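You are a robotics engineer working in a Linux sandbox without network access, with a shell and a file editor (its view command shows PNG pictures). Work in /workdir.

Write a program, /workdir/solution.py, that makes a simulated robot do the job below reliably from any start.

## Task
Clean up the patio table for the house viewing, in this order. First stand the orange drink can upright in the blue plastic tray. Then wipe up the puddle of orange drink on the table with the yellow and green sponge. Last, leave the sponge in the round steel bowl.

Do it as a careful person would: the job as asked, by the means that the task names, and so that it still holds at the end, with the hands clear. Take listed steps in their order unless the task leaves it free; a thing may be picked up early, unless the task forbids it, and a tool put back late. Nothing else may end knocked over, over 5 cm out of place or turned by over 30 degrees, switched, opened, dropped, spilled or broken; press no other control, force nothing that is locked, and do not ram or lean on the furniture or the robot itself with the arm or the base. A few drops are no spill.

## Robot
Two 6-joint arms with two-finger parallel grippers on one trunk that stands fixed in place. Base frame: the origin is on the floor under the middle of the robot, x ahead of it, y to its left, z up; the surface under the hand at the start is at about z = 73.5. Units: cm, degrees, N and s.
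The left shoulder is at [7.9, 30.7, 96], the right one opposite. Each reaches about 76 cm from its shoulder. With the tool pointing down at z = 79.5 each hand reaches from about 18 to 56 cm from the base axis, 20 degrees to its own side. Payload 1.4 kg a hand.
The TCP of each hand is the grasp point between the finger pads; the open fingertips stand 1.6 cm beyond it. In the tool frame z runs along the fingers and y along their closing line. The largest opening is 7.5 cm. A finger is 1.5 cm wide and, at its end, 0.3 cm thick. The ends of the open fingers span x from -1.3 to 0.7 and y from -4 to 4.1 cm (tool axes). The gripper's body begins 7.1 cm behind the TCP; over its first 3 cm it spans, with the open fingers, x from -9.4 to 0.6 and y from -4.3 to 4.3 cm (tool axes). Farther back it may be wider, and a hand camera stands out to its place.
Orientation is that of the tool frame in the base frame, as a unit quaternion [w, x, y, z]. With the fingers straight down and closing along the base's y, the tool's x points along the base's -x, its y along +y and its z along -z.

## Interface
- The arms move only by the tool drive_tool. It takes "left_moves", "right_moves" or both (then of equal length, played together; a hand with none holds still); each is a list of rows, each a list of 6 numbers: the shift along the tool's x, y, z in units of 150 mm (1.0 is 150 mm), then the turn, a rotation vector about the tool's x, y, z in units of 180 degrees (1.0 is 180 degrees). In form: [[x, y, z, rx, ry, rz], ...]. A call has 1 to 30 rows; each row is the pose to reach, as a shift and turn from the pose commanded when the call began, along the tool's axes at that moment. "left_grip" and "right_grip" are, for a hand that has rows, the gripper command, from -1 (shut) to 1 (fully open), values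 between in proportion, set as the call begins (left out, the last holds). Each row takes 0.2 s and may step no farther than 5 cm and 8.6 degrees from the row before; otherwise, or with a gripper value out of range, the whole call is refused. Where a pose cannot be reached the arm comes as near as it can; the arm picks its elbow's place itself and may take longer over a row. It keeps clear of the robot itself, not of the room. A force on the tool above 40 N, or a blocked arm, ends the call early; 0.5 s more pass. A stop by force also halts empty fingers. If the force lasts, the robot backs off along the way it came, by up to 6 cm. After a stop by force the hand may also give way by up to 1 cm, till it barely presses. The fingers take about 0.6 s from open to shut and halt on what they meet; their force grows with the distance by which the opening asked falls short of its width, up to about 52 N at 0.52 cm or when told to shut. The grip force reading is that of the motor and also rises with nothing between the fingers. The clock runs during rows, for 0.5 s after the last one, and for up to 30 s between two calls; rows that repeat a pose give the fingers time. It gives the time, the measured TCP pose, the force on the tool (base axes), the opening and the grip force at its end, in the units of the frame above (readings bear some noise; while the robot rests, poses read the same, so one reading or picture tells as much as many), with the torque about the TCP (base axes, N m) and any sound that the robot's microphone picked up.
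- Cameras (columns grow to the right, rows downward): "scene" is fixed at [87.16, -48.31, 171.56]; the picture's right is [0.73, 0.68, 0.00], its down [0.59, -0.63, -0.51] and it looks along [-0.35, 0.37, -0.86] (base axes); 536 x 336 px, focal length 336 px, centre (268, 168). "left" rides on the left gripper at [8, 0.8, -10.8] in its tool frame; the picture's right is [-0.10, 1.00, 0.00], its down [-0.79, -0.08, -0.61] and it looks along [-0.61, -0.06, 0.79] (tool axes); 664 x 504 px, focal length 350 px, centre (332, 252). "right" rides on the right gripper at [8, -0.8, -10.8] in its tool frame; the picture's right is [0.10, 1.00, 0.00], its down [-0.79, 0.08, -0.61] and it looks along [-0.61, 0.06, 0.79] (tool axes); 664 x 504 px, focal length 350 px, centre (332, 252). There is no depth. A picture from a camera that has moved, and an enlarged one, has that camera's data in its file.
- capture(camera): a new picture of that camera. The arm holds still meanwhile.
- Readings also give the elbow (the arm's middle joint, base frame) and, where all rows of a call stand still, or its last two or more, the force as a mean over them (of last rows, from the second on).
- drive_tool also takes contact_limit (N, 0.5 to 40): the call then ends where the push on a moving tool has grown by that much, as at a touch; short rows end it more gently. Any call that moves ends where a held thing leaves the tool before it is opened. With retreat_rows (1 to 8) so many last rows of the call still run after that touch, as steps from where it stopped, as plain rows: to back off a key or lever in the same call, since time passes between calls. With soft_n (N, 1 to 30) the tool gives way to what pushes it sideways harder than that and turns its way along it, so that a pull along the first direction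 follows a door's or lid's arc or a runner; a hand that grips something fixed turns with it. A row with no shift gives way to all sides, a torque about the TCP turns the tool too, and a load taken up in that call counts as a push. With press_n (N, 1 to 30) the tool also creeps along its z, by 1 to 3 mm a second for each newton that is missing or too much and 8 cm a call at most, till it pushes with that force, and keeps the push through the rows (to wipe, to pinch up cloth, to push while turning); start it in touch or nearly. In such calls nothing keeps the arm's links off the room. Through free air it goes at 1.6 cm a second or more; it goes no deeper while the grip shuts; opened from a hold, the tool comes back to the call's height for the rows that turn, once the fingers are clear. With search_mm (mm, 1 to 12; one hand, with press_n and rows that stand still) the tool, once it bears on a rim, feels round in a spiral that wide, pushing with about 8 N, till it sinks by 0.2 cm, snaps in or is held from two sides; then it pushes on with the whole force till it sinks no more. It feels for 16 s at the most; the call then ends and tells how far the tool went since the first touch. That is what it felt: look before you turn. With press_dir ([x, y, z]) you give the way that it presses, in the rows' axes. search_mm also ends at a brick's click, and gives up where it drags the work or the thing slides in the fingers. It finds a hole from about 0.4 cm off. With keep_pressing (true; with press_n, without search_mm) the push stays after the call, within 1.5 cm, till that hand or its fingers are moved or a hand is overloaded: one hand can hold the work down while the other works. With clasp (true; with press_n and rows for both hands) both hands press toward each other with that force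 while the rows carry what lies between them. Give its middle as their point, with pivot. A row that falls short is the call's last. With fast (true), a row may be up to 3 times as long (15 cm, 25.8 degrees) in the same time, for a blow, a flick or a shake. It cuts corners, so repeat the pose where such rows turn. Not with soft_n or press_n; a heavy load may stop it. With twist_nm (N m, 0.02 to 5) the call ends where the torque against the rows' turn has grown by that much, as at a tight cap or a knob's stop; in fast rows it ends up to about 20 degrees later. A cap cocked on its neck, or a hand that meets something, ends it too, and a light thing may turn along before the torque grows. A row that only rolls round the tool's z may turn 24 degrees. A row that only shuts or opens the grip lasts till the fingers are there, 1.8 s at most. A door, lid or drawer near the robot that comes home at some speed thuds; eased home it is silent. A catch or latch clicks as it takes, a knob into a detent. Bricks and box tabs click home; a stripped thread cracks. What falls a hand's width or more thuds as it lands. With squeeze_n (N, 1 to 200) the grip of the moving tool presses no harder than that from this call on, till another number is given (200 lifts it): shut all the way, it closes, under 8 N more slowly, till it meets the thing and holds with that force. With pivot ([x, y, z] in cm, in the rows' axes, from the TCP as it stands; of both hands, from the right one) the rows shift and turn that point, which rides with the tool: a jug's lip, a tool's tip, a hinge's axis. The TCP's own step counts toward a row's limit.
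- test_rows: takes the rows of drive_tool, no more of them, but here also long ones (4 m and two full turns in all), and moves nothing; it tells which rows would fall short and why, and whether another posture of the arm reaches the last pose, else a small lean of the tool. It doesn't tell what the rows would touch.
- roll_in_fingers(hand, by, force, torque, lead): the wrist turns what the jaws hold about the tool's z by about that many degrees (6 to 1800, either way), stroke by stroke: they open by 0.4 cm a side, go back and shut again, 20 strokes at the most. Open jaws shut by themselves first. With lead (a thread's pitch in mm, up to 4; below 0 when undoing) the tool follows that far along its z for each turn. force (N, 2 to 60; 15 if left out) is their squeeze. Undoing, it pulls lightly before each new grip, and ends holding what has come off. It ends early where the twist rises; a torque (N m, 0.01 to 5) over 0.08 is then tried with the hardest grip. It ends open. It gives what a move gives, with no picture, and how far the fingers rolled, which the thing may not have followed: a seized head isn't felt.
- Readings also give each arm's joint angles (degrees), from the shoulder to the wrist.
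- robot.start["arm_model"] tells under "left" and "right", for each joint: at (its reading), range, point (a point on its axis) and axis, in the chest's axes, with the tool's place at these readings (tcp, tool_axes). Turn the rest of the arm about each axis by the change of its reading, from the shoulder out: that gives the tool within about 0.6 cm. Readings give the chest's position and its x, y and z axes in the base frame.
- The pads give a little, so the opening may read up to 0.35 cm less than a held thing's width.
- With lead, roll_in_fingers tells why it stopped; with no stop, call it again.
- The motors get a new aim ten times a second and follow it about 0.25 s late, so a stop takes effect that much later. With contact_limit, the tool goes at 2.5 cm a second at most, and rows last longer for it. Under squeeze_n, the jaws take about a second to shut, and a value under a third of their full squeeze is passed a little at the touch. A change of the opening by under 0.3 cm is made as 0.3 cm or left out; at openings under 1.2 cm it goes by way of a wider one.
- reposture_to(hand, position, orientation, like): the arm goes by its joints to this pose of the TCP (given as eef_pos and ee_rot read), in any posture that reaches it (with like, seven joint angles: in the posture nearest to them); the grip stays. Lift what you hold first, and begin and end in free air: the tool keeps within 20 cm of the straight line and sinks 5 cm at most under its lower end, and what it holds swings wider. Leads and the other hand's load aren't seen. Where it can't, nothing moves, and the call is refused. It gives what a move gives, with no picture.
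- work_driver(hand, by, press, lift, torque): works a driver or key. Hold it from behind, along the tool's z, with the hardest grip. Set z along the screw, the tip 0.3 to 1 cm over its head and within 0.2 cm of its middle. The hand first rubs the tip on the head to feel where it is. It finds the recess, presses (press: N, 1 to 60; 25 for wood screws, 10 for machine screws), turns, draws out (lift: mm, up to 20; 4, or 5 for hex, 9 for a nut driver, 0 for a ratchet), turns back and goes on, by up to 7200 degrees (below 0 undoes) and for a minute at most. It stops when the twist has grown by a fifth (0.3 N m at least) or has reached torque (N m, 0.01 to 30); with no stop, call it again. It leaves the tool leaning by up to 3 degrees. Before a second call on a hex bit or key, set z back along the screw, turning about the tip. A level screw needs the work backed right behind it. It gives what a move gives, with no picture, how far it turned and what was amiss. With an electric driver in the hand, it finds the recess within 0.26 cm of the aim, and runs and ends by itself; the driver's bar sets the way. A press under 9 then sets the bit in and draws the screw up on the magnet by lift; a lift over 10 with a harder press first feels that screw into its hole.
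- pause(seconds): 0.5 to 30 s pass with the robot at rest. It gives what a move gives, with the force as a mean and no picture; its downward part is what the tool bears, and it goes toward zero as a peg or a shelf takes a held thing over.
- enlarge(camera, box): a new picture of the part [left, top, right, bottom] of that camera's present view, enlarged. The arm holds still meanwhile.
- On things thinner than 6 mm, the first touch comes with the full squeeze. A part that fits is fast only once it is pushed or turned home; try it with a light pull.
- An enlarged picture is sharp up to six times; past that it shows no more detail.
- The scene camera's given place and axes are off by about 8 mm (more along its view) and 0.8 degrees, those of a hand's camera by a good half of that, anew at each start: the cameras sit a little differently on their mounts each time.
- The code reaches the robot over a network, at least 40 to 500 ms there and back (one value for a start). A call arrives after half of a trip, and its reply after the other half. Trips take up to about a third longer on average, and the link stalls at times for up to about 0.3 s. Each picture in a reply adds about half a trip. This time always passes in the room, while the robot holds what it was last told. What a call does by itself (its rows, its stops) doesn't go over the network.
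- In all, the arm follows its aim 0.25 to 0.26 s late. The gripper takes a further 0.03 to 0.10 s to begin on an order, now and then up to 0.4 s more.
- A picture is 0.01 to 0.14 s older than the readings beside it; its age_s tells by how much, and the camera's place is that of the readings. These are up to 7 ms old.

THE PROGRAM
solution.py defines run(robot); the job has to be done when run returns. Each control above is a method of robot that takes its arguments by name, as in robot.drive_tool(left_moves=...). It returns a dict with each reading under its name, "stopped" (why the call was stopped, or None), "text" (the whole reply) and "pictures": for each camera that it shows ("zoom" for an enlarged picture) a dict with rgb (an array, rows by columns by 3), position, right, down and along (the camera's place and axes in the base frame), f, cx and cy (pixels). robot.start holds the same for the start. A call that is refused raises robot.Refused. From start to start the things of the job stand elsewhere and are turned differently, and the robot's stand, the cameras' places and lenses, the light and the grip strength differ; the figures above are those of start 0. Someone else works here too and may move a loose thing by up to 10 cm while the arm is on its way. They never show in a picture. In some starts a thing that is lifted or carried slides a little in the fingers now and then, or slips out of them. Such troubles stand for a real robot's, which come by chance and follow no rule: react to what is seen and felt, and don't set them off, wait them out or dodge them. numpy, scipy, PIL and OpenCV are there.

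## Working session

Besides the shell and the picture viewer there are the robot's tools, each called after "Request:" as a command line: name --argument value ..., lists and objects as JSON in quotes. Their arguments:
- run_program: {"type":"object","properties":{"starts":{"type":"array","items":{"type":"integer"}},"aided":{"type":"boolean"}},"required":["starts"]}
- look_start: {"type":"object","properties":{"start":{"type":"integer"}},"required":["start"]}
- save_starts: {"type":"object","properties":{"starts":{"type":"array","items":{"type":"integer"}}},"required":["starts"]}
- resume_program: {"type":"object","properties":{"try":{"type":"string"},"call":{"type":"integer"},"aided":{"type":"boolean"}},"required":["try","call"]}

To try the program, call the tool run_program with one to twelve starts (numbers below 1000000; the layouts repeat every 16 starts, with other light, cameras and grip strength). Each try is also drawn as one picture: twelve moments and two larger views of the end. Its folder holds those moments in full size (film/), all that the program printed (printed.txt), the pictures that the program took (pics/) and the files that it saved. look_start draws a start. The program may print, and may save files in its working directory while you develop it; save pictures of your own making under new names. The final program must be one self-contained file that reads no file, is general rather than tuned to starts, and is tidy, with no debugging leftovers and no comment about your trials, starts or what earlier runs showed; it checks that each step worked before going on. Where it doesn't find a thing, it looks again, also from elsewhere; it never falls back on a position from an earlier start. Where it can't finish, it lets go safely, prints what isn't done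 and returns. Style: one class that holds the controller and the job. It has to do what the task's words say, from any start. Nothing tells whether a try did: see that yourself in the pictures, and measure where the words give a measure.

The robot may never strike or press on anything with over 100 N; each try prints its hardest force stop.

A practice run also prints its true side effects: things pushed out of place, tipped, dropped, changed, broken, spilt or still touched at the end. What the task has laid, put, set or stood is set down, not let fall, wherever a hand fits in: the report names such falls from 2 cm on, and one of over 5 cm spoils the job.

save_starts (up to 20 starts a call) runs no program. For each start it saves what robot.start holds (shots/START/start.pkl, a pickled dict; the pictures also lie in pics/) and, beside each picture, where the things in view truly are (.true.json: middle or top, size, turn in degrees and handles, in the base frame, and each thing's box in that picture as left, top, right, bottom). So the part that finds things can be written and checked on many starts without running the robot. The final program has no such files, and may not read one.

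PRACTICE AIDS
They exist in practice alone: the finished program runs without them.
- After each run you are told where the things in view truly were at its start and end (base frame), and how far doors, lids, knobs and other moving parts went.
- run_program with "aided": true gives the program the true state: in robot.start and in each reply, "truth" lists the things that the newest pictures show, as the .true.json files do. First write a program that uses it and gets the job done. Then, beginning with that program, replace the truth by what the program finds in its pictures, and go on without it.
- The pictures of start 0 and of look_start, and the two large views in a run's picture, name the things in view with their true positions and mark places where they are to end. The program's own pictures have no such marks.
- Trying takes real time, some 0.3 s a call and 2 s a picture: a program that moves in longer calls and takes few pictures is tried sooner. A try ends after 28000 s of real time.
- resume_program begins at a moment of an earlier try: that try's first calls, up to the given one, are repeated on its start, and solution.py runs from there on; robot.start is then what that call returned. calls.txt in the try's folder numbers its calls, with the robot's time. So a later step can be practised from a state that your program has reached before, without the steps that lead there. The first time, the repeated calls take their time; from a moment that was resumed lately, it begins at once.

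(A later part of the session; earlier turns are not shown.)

```bash
cd /workdir; ls; wc -l src/*.py dev/*.py; cat src/head.py
```

```text
dev
pics
runs
shots
solution.py
src
start0
   555 src/head.py
   820 src/job.py
    45 src/kin.py
   361 src/vision.py
    77 dev/base.py
    18 dev/col.py
    72 dev/debug.py
    15 dev/delta.py
    17 dev/ed.py
    19 dev/edges.py
    21 dev/err0.py
    86 dev/fake.py
    37 dev/fing.py
    12 dev/fing2.py
    19 dev/fing3.py
    43 dev/gfit.py
   537 dev/head_v1.py
   729 dev/job_v1.py
    28 dev/kin0.py
    21 dev/lag.py
    13 dev/land.py
    13 dev/lens.py
    27 dev/lens2.py
    38 dev/mc.py
    12 dev/mont.py
    35 dev/plan.py
  1375 dev/prog.py
    16 dev/rect.py
    14 dev/rel.py
    47 dev/rep.py
    11 dev/rv.py
    20 dev/sh.py
    27 dev/show.py
    62 dev/tv.py
    11 dev/tv2.py
   124 dev/v1.py
  5377 total
"""Clear the patio table: the can into the tray, the puddle wiped up, the sponge into the bowl.

Things are found by fitting their outlines to the pictures. One Kalman filter holds their places together with the
errors of the cameras and of the hands' pose readings, so the hands are steered by where they truly are.
Units are cm, degrees and N, in the base frame.
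"""
import itertools
import math
from types import SimpleNamespace

import cv2
import numpy as np
from scipy.spatial import cKDTree
from scipy.spatial.transform import Rotation

TABLE = 73.5
UP = np.array([0.0, 0.0, 1.0])


# ---------------------------------------------------------------- geometry

def turn(degrees):
    return cv2.Rodrigues(np.radians(degrees).astype(float))[0]


def turn_between(first, second):
    """The rotation vector, in the first frame's axes, that leads from it to the second."""
    return np.degrees(Rotation.from_matrix(first.T @ second).as_rotvec())


def heading(degrees):
    return np.array([math.cos(math.radians(degrees)), math.sin(math.radians(degrees)), 0.0])


def ramp(values, low, high):
    return np.clip((values - low) / (high - low), 0, 1)


def ring(radius, z, count=36):
    angle = np.linspace(0, 2 * np.pi, count, endpoint=False)
    return np.c_[radius * np.cos(angle), radius * np.sin(angle), np.full(count, z)]


def lathed(*profile):
    return np.vstack([ring(radius, z) for radius, z in profile])


def slab(length, width, corner, z):
    angle = np.radians([quarter + step for quarter in (0, 90, 180, 270) for step in (0.1, 22, 45, 68, 89.9)])
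    rim = np.c_[np.cos(angle), np.sin(angle)]
    return np.c_[np.sign(rim) * [length / 2 - corner, width / 2 - corner] + corner * rim, np.full(len(angle), z)]


def placed(points, pose):
    """The points of a thing that stands on the table at pose (x, y, yaw), in the base frame."""
    return points @ np.array([heading(pose[2]), heading(pose[2] + 90), UP]) + [pose[0], pose[1], TABLE]


def change_of(kind, earlier, later):
    """The shift and the turn between two poses of a thing. A turn that doesn't show doesn't count."""
    return np.r_[(later - earlier)[:2], 0 if kind in ("can", "bowl") else (later[2] - earlier[2] + 90) % 180 - 90]


def hull_of(points):
    return points[cv2.convexHull(points.astype(np.float32), returnPoints=False)[:, 0]]


def area(polygon):
    return cv2.contourArea(polygon.astype(np.float32))


def outside(hull, points):
    """How far points lie outside a convex polygon; negative inside."""
    edge = np.roll(hull, -1, 0) - hull
    normal = np.c_[edge[:, 1], -edge[:, 0]] / (np.hypot(*edge.T)[:, None] + 1e-9)
    return (points @ normal.T - (normal * hull).sum(1)).max(-1)


# Each thing's convex body and, for the round ones, the ring that shows as an inner edge.
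SHAPES = {
    "tray": [np.vstack([slab(22, 16, 2, 5.5), slab(22, 16, 2, 5.2), slab(18.8, 12.8, 1.5, 0.2)])],
    "sponge": [np.vstack([slab(9.1, 6.1, 0.7, 3.15), slab(9.1, 6.1, 0.7, 0.1)])],
    "can": [lathed((3.3, 1.0), (3.3, 9.9), (2.7, 11.45)), lathed((2.7, 11.45), (2.7, 11.2))],
    "bowl": [lathed((9.5, 0.1), (9.0, 2.0), (7.8, 5.5)), lathed((7.6, 5.5))],
}
SHAPES["tipped sponge"] = [np.vstack([slab(9.1, 3.15, 0.5, 6.1), slab(9.1, 3.15, 0.5, 0.1)])]
SHAPES["fallen can"] = [part[:, ::-1] * [1, 1, -1] + [-5.75, 0, 3.3] for part in SHAPES["can"]]  # its lid toward its yaw
POSTURES = {"tray": ["tray"], "sponge": ["sponge", "tipped sponge"], "can": ["can", "fallen can"], "bowl": ["bowl"]}
TRAY_FLOOR, BOWL_FLOOR, CAN_WEIGHT = 0.4, 0.7, 3.5


# ---------------------------------------------------------------- the arms

HANDS, OTHER = ("left", "right"), {"left": "right", "right": "left"}
BASES = {"left": np.array([6.0, 30.0, 96.0]), "right": np.array([6.0, -30.0, 96.0])}
UPPER_ARM, FOREARM, ELBOW_STEP, WRIST_LINK = 26.4, 24.5, 6.0, 7.4
HAND_ROOT = np.array([-4.4, 0.0, -16.63])
JOINT_LIMITS = np.array([[-100, -80, 30, -87.5, -87, -117], [100, 100, 172, 87.5, 87, 117]])
JOINT_RESERVE = np.array([5, 5, 10, 3, 10, 10])
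STIFFNESS = np.array([80, 80, 80, 10.5, 10.5, 10.5])  # N m per radian
FRICTION = np.array([0.15, 0.7, 0.8, 0.55, 0.2, 0.15])  # degrees by which a moving joint trails its command
FINGER = np.array([[0.7, 5.16, -2.73], [0.7, 4.7, -1.61], [0.7, 4.46, -0.97], [0.7, 4.32, -0.26], [0.7, 3.98, 1.72],
                   [0.59, 3.75, 1.85], [-0.54, 3.75, 1.66], [-1.12, 3.75, 1.26], [-2.35, 3.75, -0.45]])
# Balls (x, y, z, radius) in tool axes: the fingers, then the gripper's body and the camera on its stalk.
FINGER_BALLS = np.array([[x, side * y, z, radius] for side in (-1, 1) for x, y, z, radius in (
    (-0.2, 3.9, 1.0, 0.7), (-0.8, 4.1, -1.8, 1.2), (-1.5, 4.5, -5.0, 1.9))])
BODY_BALLS = np.array([[-2, 3.2, -8.5, 2.8], [-2, -3.2, -8.5, 2.8], [-7, 3.2, -8.5, 2.8], [-7, -3.2, -8.5, 2.8],
                       [-4.4, 0, -14, 4.0], [4.5, 0, -11.5, 1.5], [8, 0, -10.8, 2.0]])


def tool_axes(yaw, pitch, roll=0.0):
    """The tool pointing down, tipped outward by pitch toward yaw, then rolled about its fingers."""
    return turn([0, 0, yaw]) @ turn([0, 180 - pitch, 0]) @ turn([0, 0, roll])


def bearing(hand, point):
    return math.degrees(math.atan2(point[1] - BASES[hand][1], point[0] - BASES[hand][0]))


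def joints(hand, tcp, rot):
    """The six joint angles for a tool pose; beyond its reach the arm is stretched straight."""
    root = tcp + rot @ HAND_ROOT
    swing = bearing(hand, root)
    out, side, root = heading(swing), heading(swing + 90), root - BASES[hand]
    pitch = math.atan2(rot[:, 2] @ out, -rot[2, 2])
    across, up = root @ out - WRIST_LINK * math.sin(pitch) - 2, root[2] + WRIST_LINK * math.cos(pitch)
    lower = math.hypot(FOREARM, ELBOW_STEP)
    bend = math.acos(min(1, (across ** 2 + up ** 2 - UPPER_ARM ** 2 - lower ** 2) / (2 * UPPER_ARM * lower)))
    shoulder = math.atan2(across, up) - math.atan2(lower * math.sin(bend), UPPER_ARM + lower * math.cos(bend))
    elbow = bend + math.atan2(ELBOW_STEP, FOREARM)
    back = -math.cos(pitch) * out - math.sin(pitch) * UP
    roll = math.atan2(-back @ rot[:, 1], back @ rot[:, 0])
    sway = math.asin(rot[:, 2] @ side)
    return np.r_[swing, np.degrees([shoulder, elbow, math.pi - pitch - shoulder - elbow, sway, roll])]


def arm_pose(hand, angles):
    """The TCP, the tool's axes, and the places of shoulder, elbow, wrist and hand root for six joint angles."""
    out, side = heading(angles[0]), heading(angles[0] + 90)

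    def leaning(degrees):
        return math.sin(math.radians(degrees)) * out + math.cos(math.radians(degrees)) * UP

    upper, lower, link = np.cumsum(angles[1:4])
    shoulder = BASES[hand] + 2 * out
    elbow = shoulder + UPPER_ARM * leaning(upper)
    wrist = elbow + FOREARM * leaning(lower) + ELBOW_STEP * leaning(lower - 90)
    root = wrist + WRIST_LINK * leaning(link)
    rot = np.c_[leaning(link + 90), side, leaning(link)] @ turn([-angles[4], 0, 0]) @ turn([0, 0, angles[5]])
    return root - rot @ HAND_ROOT, rot, np.array([shoulder, elbow, wrist, root])


def skeleton(hand, angles):
    """Points along an arm, from its shoulder to its fingers and its camera."""
    tcp, rot, places = arm_pose(hand, angles)
    corners = np.vstack([places, tcp + np.array([[-6, 0, -8.5], [0, 0, 0], [7, 0, -11]]) @ rot.T])
    return np.linspace(corners[:-1], corners[1:], 4).reshape(-1, 3)


def arms_apart(hand, postures, other_postures):
    """Whether an arm in any of its postures keeps well clear of the other arm in any of its own."""
    mine = np.vstack([skeleton(hand, angles) for angles in postures])
    return all(cKDTree(mine).query(skeleton(OTHER[hand], angles))[0].min() > 19 for angles in other_postures)


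def flex(hand, angles, force):
    """How far each soft joint has to be commanded beyond its place for the TCP to exert a force."""
    if not np.any(force):
        return 0
    tcp = arm_pose(hand, angles)[0]
    levers = np.array([arm_pose(hand, angles + step)[0] - tcp for step in np.eye(6)]) / math.radians(1) / 100
    return np.degrees(levers @ force / STIFFNESS)


def mileage(poses):
    """The way gone at each of a run of poses; a turn counts as a shift of 1 cm for each 2.2 degrees."""
    steps = [max(np.linalg.norm(b[0] - a[0]), np.linalg.norm(turn_between(a[1], b[1])) / 2.2) for a, b in zip(poses, poses[1:])]
    return np.r_[0, np.cumsum(steps)]


def eased(distance, degrees, pace):
    """Fractions of a move, one a row, that start and end gently."""
    count = math.ceil(1.4 * max(distance / pace, degrees / (2.2 * pace), 0.01))
    even = np.arange(1, count + 1) / count
    return 0.3 * even + 0.7 * (1 - np.cos(np.pi * even)) / 2


# ---------------------------------------------------------------- pictures

# The filter's state: (x, y, yaw) of each thing, then for each camera its turn, shift, zoom (%) and barrel (%), and the
# errors of the six joints that carry it.
SLOTS = {name: np.arange(start, start + size) for name, start, size in (
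    ("tray", 0, 3), ("sponge", 3, 3), ("can", 6, 3), ("bowl", 9, 3), ("scene", 12, 8), ("left", 20, 14), ("right", 34, 14))}
SLOTS.update({kind: SLOTS[thing] for thing, kinds in POSTURES.items() for kind in kinds})
FIRST_SPREAD = np.array([15, 15, 40] * 4 + [0.6] * 3 + [0.7] * 3 + [1.5, 4]
                        + [0.5, 0.5, 0.5, 0.1, 0.1, 0.25, 2, 4, 0.8, 1.3, 1.5, 3, 2.3, 3.5] * 2)
JOINT_DRIFT = np.array([0.25, 0.5, 0.6, 0.9, 0.6, 0.6])  # by how much the joints' errors change with the posture


def make_view(picture, camera):
    smooth = cv2.GaussianBlur(np.asarray(picture["rgb"], np.float32) / 255, (0, 0), 0.7)
    hsv = cv2.cvtColor(smooth, cv2.COLOR_RGB2HSV)
    hue, sat, val = hsv.transpose(2, 0, 1)
    orange = ramp(hue, 12, 18) * ramp(hue, 52, 44) * (val > 0.12)
    u, _, vt = np.linalg.svd(np.array([picture["right"], picture["down"], picture["along"]], float))
    origin = np.array(picture["position"], float)
    return SimpleNamespace(
        camera=camera, hsv=hsv, log=np.log(smooth + 0.04), orange=orange * ramp(sat, 0.3, 0.6), paint=orange * ramp(sat, 0.52, 0.7),
        hidden=np.zeros(hue.shape, np.uint8), origin=origin, axes=u @ vt, pivot=origin, frame=np.eye(3), f=picture["f"],
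        barrel=0.0, centre=np.array([picture["cx"], picture["cy"]]))


def corrected(view, state):
    """The view as it truly is. A hand's camera keeps its own fingers in place whatever its turn and zoom."""
    error, pivot, frame = state[SLOTS[view.camera]], view.pivot, view.frame
    if view.camera in BASES:
        pivot, frame, _ = arm_pose(view.camera, view.angles + error[8:])
    rot = frame @ turn(error[:3]) @ view.frame.T
    arm = view.origin - view.pivot
    arm = arm + error[6] / 100 * (arm @ view.axes[2]) * view.axes[2]
    return SimpleNamespace(**{**vars(view), "axes": view.axes @ rot.T, "f": view.f * (1 + error[6] / 100),
                              "origin": pivot + rot @ arm + frame @ error[3:6], "barrel": error[7] / 100})


def project(view, points):
    local = (points - view.origin) @ view.axes.T
    flat = local[..., :2] / np.maximum(local[..., 2:], 1.0)
    return view.centre + view.f * flat * (1 - view.barrel * np.minimum(flat[..., :1] ** 2 + flat[..., 1:] ** 2, 1.5))


def on_plane(view, pixels, z):
    flat = (pixels - view.centre) / view.f
    rays = np.c_[flat * (1 + view.barrel * (flat ** 2).sum(1, keepdims=True)), np.ones(len(pixels))] @ view.axes
    return view.origin + rays * ((z - view.origin[2]) / np.minimum(rays[:, 2:], -1e-3))


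def sample(image, pixels):
    column = np.clip(pixels[..., 0], 0, image.shape[1] - 1).astype(int)
    row = np.clip(pixels[..., 1], 0, image.shape[0] - 1).astype(int)
    return image[row, column]


def colours(view, pixels):
    return cv2.remap(view.log, (pixels - 0.5).astype(np.float32), None, cv2.INTER_LINEAR)


def visible(view, pixels):
    return (pixels > 0).all(-1) & (pixels < view.hidden.shape[::-1]).all(-1) & (sample(view.hidden, pixels) == 0)


def in_range(view, points):
    """Points before the robot that the view sees closely or steeply enough to measure."""
    away = np.linalg.norm((points - view.origin)[..., :2], axis=-1)
    steep = view.origin[2] - TABLE > (0.2 if view.camera == "scene" else 0.4) * away
    return (steep | (away < 32)) & (points[..., 0] > 15) & (points[..., 0] < 105) & (abs(points[..., 1]) < 70)


def stencil(view, pixels, margin=0):
    image = np.zeros_like(view.hidden)
    hull = np.clip(hull_of(pixels), -9999, 9999).astype(np.int32)
    cv2.fillPoly(image, [hull], 1)
    if margin:
        cv2.polylines(image, [hull], True, 1, 2 * margin)
    return image


def mount_offset(view):
    """The shift of a hand's camera, in tool axes, that brings the open fingers' outline onto its picture."""
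    camera = SimpleNamespace(**{**vars(view), "origin": view.frame.T @ (view.origin - view.pivot), "axes": view.axes @ view.frame})
    points, normals = [], []
    for side in (-1, 1):
        line = FINGER * [1, side, 1]
        for a, b in zip(line, line[1:]):
            du, dv = project(camera, b) - project(camera, a)
            length = math.hypot(du, dv)
            count = int(length / 4) + 2
            points += [a + (b - a) * (i + 0.5) / count for i in range(count)]
            normals += [(-side * dv / length, side * du / length)] * count
    grey = cv2.GaussianBlur(view.log.mean(2), (0, 0), 0.7)
    slope = np.dstack([cv2.Sobel(grey, -1, 1, 0), cv2.Sobel(grey, -1, 0, 1)]) / 8
    slope /= np.linalg.norm(slope, axis=2, keepdims=True) + 0.03
    best = np.zeros(3)
    for across, ahead, counts in ((1.5, 2.0, (43, 17)), (0.1, 0.3, (9, 9))):
        lateral, depth = np.linspace(-across, across, counts[0]), np.linspace(-ahead, ahead, counts[1])
        shifts = best + np.stack(np.meshgrid(lateral, lateral, depth), -1).reshape(-1, 3) @ camera.axes
        best = shifts[(sample(slope, project(camera, np.array(points) - shifts[:, None])) * normals).sum((1, 2)).argmax()]
    return best


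def gripper_parts(width):
    """Convex pieces of the gripper as its own camera sees it, in tool axes."""
    parts = [np.array([[x, y, z] for y in (-6.2, 6.2) for x, z in ((0.7, -6), (0.7, -9), (-9, -6))])]
    root = np.vstack([FINGER[[0, 2, 8]], [[0.7, 6.2, -4.7], [0.7, 6.2, -6.6], [-7, 3.75, -6.6]]])
    for side in (-1, 1):
        parts += [(part + [0, (width - 7.5) / 2, 0]) * [1, side, 1] for part in (FINGER[2:], root)]
< truncated lines 342-352 >
...er


def adjust(mean, cov, view, edges, start=None, softnesses=(20, 10, 5, 3, 2, 1.5, 1.5)):
    """Iterated, outlier-tolerant Kalman update from the edges (kind, part, points) found in one view."""
    prior, state = np.linalg.inv(cov), np.array(mean if start is None else start)
    for softness in softnesses:
        info, slope = prior.copy(), prior @ (state - mean)
        for kind, part, points in edges:
            error = misfit(view, kind, part, points, state)
            jacobian = np.zeros((len(error), len(state)))
            for index in (*SLOTS[kind], *SLOTS[view.camera]):
                nudged = state.copy()
                nudged[index] += 0.02
                jacobian[:, index] = (misfit(view, kind, part, points, nudged) - error) / 0.02
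            weight = min(0.25, 10 / len(error)) / (1 + (error / softness) ** 2)
            info += jacobian.T @ (jacobian * weight[:, None])
            slope += jacobian.T @ (weight * error)
        state -= np.linalg.solve(info, slope)
    return state, np.linalg.inv(info)


def loosened(mean, cov, kind, pose):
    """The estimate with all knowledge of one thing dropped, starting afresh from pose."""
    mean, cov, slot = mean.copy(), cov.copy(), SLOTS[kind]
    mean[slot], cov[slot], cov[:, slot] = pose, 0, 0
    cov[slot, slot] = FIRST_SPREAD[slot] ** 2
    return mean, cov


def colour_mask(view, kind, strict=0):
    hue, sat, val = view.hsv.transpose(2, 0, 1)
    if kind == "tray":
        mask = (hue > 212) & (hue < 250) & (sat > 0.35 + 0.15 * strict)
    elif kind in POSTURES["sponge"]:
        mask = (hue > 43) & (hue < 170) & (sat > np.where(hue > 92, 0.22 + 0.07 * min(strict, 1), 0.39 + 0.07 * strict))
    else:
        mask = (view.paint if strict else view.orange) > 0.5
    return cv2.morphologyEx((mask & (val > 0.1)) * (1 - view.hidden), cv2.MORPH_CLOSE, np.ones((3, 3)))


def blobs(view, kind):
    """The blobs of a thing's colour, each as its convex outline and the points of its own border on that outline."""
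    blind = cv2.dilate(view.hidden, np.ones((5, 5)))
    blind[:3] = blind[-3:] = blind[:, :3] = blind[:, -3:] = 1
    for strict in range(3 if kind in POSTURES["sponge"] else 2):
        for contour in cv2.findContours(colour_mask(view, kind, strict), cv2.RETR_EXTERNAL, cv2.CHAIN_APPROX_NONE)[0]:
            if area(contour) >= 40:
                border = contour[:, 0] + 0.5
                border += 0.3 * np.sign(border - border.mean(0))
                hull = hull_of(border)
                points = border[(outside(hull, border) > -1.5) & (sample(blind, border) == 0)]
                if len(points) >= 15:
                    yield hull, points[::max(1, len(points) // 50)]


def blob_sightings(view, kind, mean, cov, region):
    """Fits of an oblong thing to the blobs of its colour, as (match, state, spread, edges)."""
    seen, body = corrected(view, mean), SHAPES[kind][0]
    for hull, points in blobs(view, kind):
        middle = on_plane(seen, hull.mean(0)[None], TABLE + body[:, 2].mean())[0]
        size = area(hull) / (area(hull_of(project(seen, placed(body, middle)))) + 1)
        if not (in_range(seen, middle) and region(middle) and 0.2 < size < 3):
            continue
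        edges, flat = [(kind, 0, points)], on_plane(seen, hull, TABLE + body[:, 2].max())[:, :2].astype(np.float32)
        starts = [[*middle[:2], yaw] for yaw in cv2.minAreaRect(flat)[2] + np.arange(0, 180, 45)]
        if outside(outline_of(view, kind, 0, mean), hull.mean(0)) < 0:
            starts.append(mean[SLOTS[kind]])
        for start in starts:
            state, spread = adjust(*loosened(mean, cov, kind, start), view, edges)
            expected, covered = (stencil(view, shape) > view.hidden for shape in (outline_of(view, kind, 0, state), hull))
            yield (expected & covered).sum() / max(1, (expected | covered).sum()) - 0.1, state, spread, edges


def likeness(view, kind, feet, axis=UP):
    """How well the picture shows the can or the bowl with its foot on each of these points; about 1 for a match."""
    above = (view.origin - feet) @ axis
    toward = view.origin - feet - above[:, None] * axis
    toward /= np.linalg.norm(toward, axis=1, keepdims=True) + 1e-6

    def spots(radius, angles, heights):
        angle, z = (grid.ravel()[:, None] for grid in np.meshgrid(np.radians(angles), heights))
        around = np.cos(angle) * toward[:, None] + np.sin(angle) * np.cross(axis, toward)[:, None]
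        return project(view, feet[:, None] + radius * around + z * axis)

    def mean(values, pixels, unseen):
        return np.where(visible(view, pixels), values, unseen).mean(1)

    def contrast(inner, outer):
        step = np.linalg.norm(sample(view.log, inner) - sample(view.log, outer), axis=2)
        return mean(ramp(step, 0.08, 0.45), outer, 0.35)

    def orange(pixels, unseen):
        return mean(sample(view.orange, pixels), pixels, unseen)

    def blueness(pixels):
        return sample(view.log[..., 2], pixels) - sample(view.log[..., 1], pixels)

    if kind in POSTURES["can"]:
        sides, heights = (-90, 90), np.linspace(1.5, 9.5, 7)
        shoulder = orange(spots(3.2, np.linspace(-75, 75, 11), [10.1]), 0.3)
        body = orange(spots(3.3, np.linspace(-70, 70, 7), [1.3, 3, 5, 7]), 0.2)
        flanks = orange(spots(4.1, sides, np.linspace(1.5, 11.5, 6)), 0)
        lid = orange(spots(1.6, np.arange(0, 360, 45), [11.7]), 0) * (above > 14)
        outline = contrast(spots(2.9, sides, heights), spots(3.9, sides, heights))
        beyond = spots(3.7, np.linspace(-70, 70, 7), [0.3, -1.0])
        spill = mean(sample(view.paint, beyond), beyond, 0)
        return 0.5 * shoulder + 0.2 * body + 0.45 * outline - 0.5 * (flanks + lid + spill)
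    circle, front = np.arange(0, 360, 15), np.linspace(-90, 90, 11)
    inside = np.hstack([spots(3, circle[::4], [5.5]), spots(6, circle[::2], [5.5]), spots(8.6, front, [3.5])])
    around = np.hstack([spots(11, front, [0]), spots(9.8, front + 180, [5.5])])
    steel = mean(ramp(blueness(inside) - np.percentile(blueness(around), 35, axis=1)[:, None], 0, 0.1), inside, 0.3)
    bare = mean(ramp(np.median(blueness(inside), axis=1)[:, None] - blueness(around), 0, 0.1), around, 0.3)
    coloured = mean(ramp(sample(view.hsv[..., 1], inside), 0.28, 0.4), inside, 0.05)
    return 0.35 * steel + 0.35 * bare + 0.45 * contrast(spots(6.9, circle, [5.5]), spots(8.5, circle, [5.5])) - coloured


def along(outline):
    """Evenly spaced points of a convex outline, and their normals."""
    closed = np.vstack([outline, outline[:1]])
    length = np.r_[0, np.cumsum(np.hypot(*np.diff(closed, axis=0).T))]
    marks = np.linspace(0, length[-1], 60, endpoint=False)
    points = np.c_[np.interp(marks, length, closed[:, 0]), np.interp(marks, length, closed[:, 1])]
    normal = (np.roll(points, -1, 0) - np.roll(points, 1, 0))[:, ::-1] * [1, -1]
    return points[:, None], (normal / (np.linalg.norm(normal, axis=1, keepdims=True) + 1e-9))[:, None]


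def snapped(view, outline, reach, outermost):
    """The strongest colour edges within reach pixels of an outline. An outermost edge has no can's paint beyond it."""
    points, normal = along(outline)
    steps = np.arange(-reach, reach + 0.01, 0.5)
    lines = points + steps[:, None] * normal
    strength = np.linalg.norm(colours(view, lines + normal) - colours(view, lines - normal), axis=2)
    if outermost:
        strength *= 1 - 0.9 * np.max([sample(view.paint, lines + step * normal) for step in (2.5, 2.5 + reach / 2)], axis=0)
    pick = np.arange(len(lines)), (strength / (strength + 0.25) * (1 - 0.3 * (steps / reach) ** 2)).argmax(1)
    return lines[pick][visible(view, lines).all(1) & (strength[pick] > 0.07)]


def crispness(view, outline, reach):
    """The share of an outline along which the picture has an edge that runs the same way."""
    points, normal = along(outline)
    lines = points + np.linspace(-reach, reach, 5)[:, None] * normal
    across, lengthwise = (np.linalg.norm(colours(view, lines + step) - colours(view, lines - step), axis=2).mean(1)
                          for step in (normal, normal[..., ::-1] * [1, -1]))
    return np.where(visible(view, points[:, 0]), ramp(across / (lengthwise + 0.015), 1.2, 3), 0.4).mean()


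def standing_guesses(view, kind, mean, cov, region):
    """States to fit the standing can or the bowl from: near its last place, and where the picture looks most like it."""
    seen, slot = corrected(view, mean), SLOTS[kind]
    feet = np.stack(np.meshgrid(np.arange(15, 105.0), np.arange(-70, 70.0), TABLE), -1).reshape(-1, 3)
    feet = feet[region(feet) & in_range(seen, feet) & visible(seen, project(seen, feet + 6 * UP))]
    if not len(feet):
        return
    feet = np.vstack([feet + lift * UP for lift in ([0] if view.camera == "scene" else [-1.6, -0.8, 0, 0.8, 1.6])])
    scores, last, seeds = likeness(seen, kind, feet), placed(np.zeros(3), mean[slot]), []
    if np.linalg.norm(feet - last, axis=1).min() < 2:
        seeds.append((last, 2.0))
        for hull, points in blobs(view, kind) if kind == "can" else ():
            outline = outline_of(view, kind, 0, mean)
            if outside(outline, hull.mean(0)) < 0 and 0.4 < area(hull) / area(outline) < 2:
                yield adjust(*loosened(mean, cov, kind, mean[slot]), view, [(kind, 0, points)])[0]
    floor = max(0.45, scores.max() - 0.2)
    while len(seeds) < 5 and scores.max() > floor:
        seeds.append((feet[scores.argmax()], 0.75))
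        scores[np.linalg.norm(feet - seeds[-1][0], axis=1) < 3] = 0
    cube = np.stack(np.meshgrid(*[np.linspace(-1, 1, 9)] * 3), -1).reshape(-1, 3)
    for foot, size in seeds:
        for near in (size * cube, size / 4 * cube):
            foot = foot + near[(likeness(seen, kind, foot + near) - 0.02 * np.linalg.norm(near, axis=1)).argmax()]
        state = mean.copy()
        state[slot[:2]] = foot[:2]
        state[SLOTS[view.camera][3:6]] -= (foot[2] - TABLE) * view.frame[2]
        yield state


def fallen_guesses(view, kind, mean, cov, region):
    """States to fit the fallen can from: the best fits to orange blobs, with the lid at either end."""
    slot, taken = SLOTS[kind], []
    for match, state, _, _ in sorted(blob_sightings(view, kind, mean, cov, region), key=lambda fit: -fit[0]):
        ends = placed(np.array([[-5.0, 0, 0], [5, 0, 0]]), state[slot])
        if match > 0.3 and len(taken) < 3 and all(cKDTree(other).query(ends)[0].max() > 1.5 for other in taken):
            taken.append(ends)
            for flip in (0, 180):
                yield state + flip * (np.arange(len(state)) == slot[2])


def round_sightings(view, kind, mean, cov, region):
    """Fits of the can or the bowl to the edges in the picture, as (match, state, spread, edges)."""
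    slot, fallen, painted = SLOTS[kind], kind == "fallen can", kind in POSTURES["can"]

    def foot_and_axis(pose):
        return (placed(np.array([-5.75, 0, 3.3]), pose), heading(pose[2])) if fallen else (placed(np.zeros(3), pose), UP)

    for state in (fallen_guesses if fallen else standing_guesses)(view, kind, mean, cov, region):
        prior, (foot, axis) = loosened(mean, cov, kind, state[slot]), foot_and_axis(state[slot])
        eye = corrected(view, state).origin - foot
        scale, parts = view.f / np.linalg.norm(eye - 5 * axis), range(1 if painted and eye @ axis < 13 else 2)
        for reach in (0.7, 0.5, 0.3, 0.3):
            found = [snapped(view, outline_of(view, kind, part, state), max(2, round(reach * scale)), painted and not part)
                     for part in parts]
            edges = [(kind, part, found[part]) for part in parts if len(found[part]) >= 8]
            state, spread = adjust(*prior, view, edges, state, (4, 1.5))
        if edges:
            foot, axis = foot_and_axis(state[slot])
            alike = likeness(corrected(view, state), kind, foot[None], axis)[0]
            crisp = np.mean([crispness(view, outline_of(view, kind, part, state), 1 + 0.1 * scale) for part in parts])
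            rim, normal = along(outline_of(view, kind, 0, state))
            beyond = rim + (2 + scale * np.array([[0.2], [0.6]])) * normal
            leak = (sample(view.paint, beyond) * visible(view, beyond)).max(1).mean() * painted
            yield 0.5 * alike + 0.6 * crisp - 0.6 * leak, state, spread, edges


def sighting(view, kind, mean, cov, last_kind):
    """The best convincing match for a thing in one posture, or None. It takes more to believe in a change."""
    slot, camera, best = SLOTS[kind], SLOTS[view.camera], None

    def region(points):
        return np.linalg.norm(points[..., :2] - mean[slot][:2], axis=-1) < (17 if last_kind else np.inf)

    fits = blob_sightings if len(SHAPES[kind]) == 1 else round_sightings
    for match, state, spread, edges in fits(view, kind, mean, cov, region):
        agree = (abs(np.concatenate([misfit(view, *edge, state) for edge in edges])) < 1.5).mean()
        strain = (state - mean)[camera] @ np.linalg.solve(cov[np.ix_(camera, camera)], (state - mean)[camera])
        outline = outline_of(view, kind, 0, state)
        shown = (stencil(view, outline) > view.hidden).sum() / (area(outline) + 1)
        change = change_of(kind, mean[slot], state[slot])
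        slack = 0.3 + 0.01 * np.linalg.norm(view.origin - placed(UP, state[slot]))
        doubt = (cov + spread)[np.ix_(slot, slot)] + np.diag([slack, slack, 4]) ** 2
        moved = kind != last_kind or change @ np.linalg.solve(doubt, change) > 10
        score = match + 0.4 * agree - 0.01 * strain - 0.15 * moved - 0.05 * (kind != last_kind and kind not in POSTURES)
        view.notes.append(f"{kind.replace(' ', '_')} m{match:.2f} a{agree:.2f} st{strain:.1f} sh{shown:.2f} mv{int(moved)} sc{score:.2f} {state[slot].round(1)}")  # DEBUG
        if score > 0.88 and shown > (0.6 if moved else 0.25) and (best is None or score > best.score):
            best = SimpleNamespace(kind=kind, score=score, state=state, edges=edges, moved=moved, yaw=state[slot][2] - change[2])
    return best


def wet_patches(view, middle, reach):
    """The orange patches on a square of the table, each as an array of points, and the share of it in sight."""
    cells = np.stack(np.meshgrid(*(centre + np.arange(-reach, reach, 0.25) for centre in middle[:2]), TABLE), -1)[:, :, 0]
    pixels = project(view, cells)
    shown = visible(view, pixels) & in_range(view, cells)
    if shown.sum() < 500:
        return [], cells[shown]
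    colour = colours(view, pixels)
    red, green, blue = np.moveaxis(colour - np.median(colour[shown], axis=0), 2, 0)
    wet = shown & (red - green > 0.1) & (green - blue > 0.03) & (red > 0.1) & (sample(view.hsv[..., 0], pixels) > 17)
    count, labels, stats, _ = cv2.connectedComponentsWithStats(cv2.morphologyEx(wet.astype(np.uint8), cv2.MORPH_OPEN, np.ones((2, 2))))
    return [cells[labels == label] for label in range(1, count) if stats[label, cv2.CC_STAT_AREA] >= 5], cells[shown]
```

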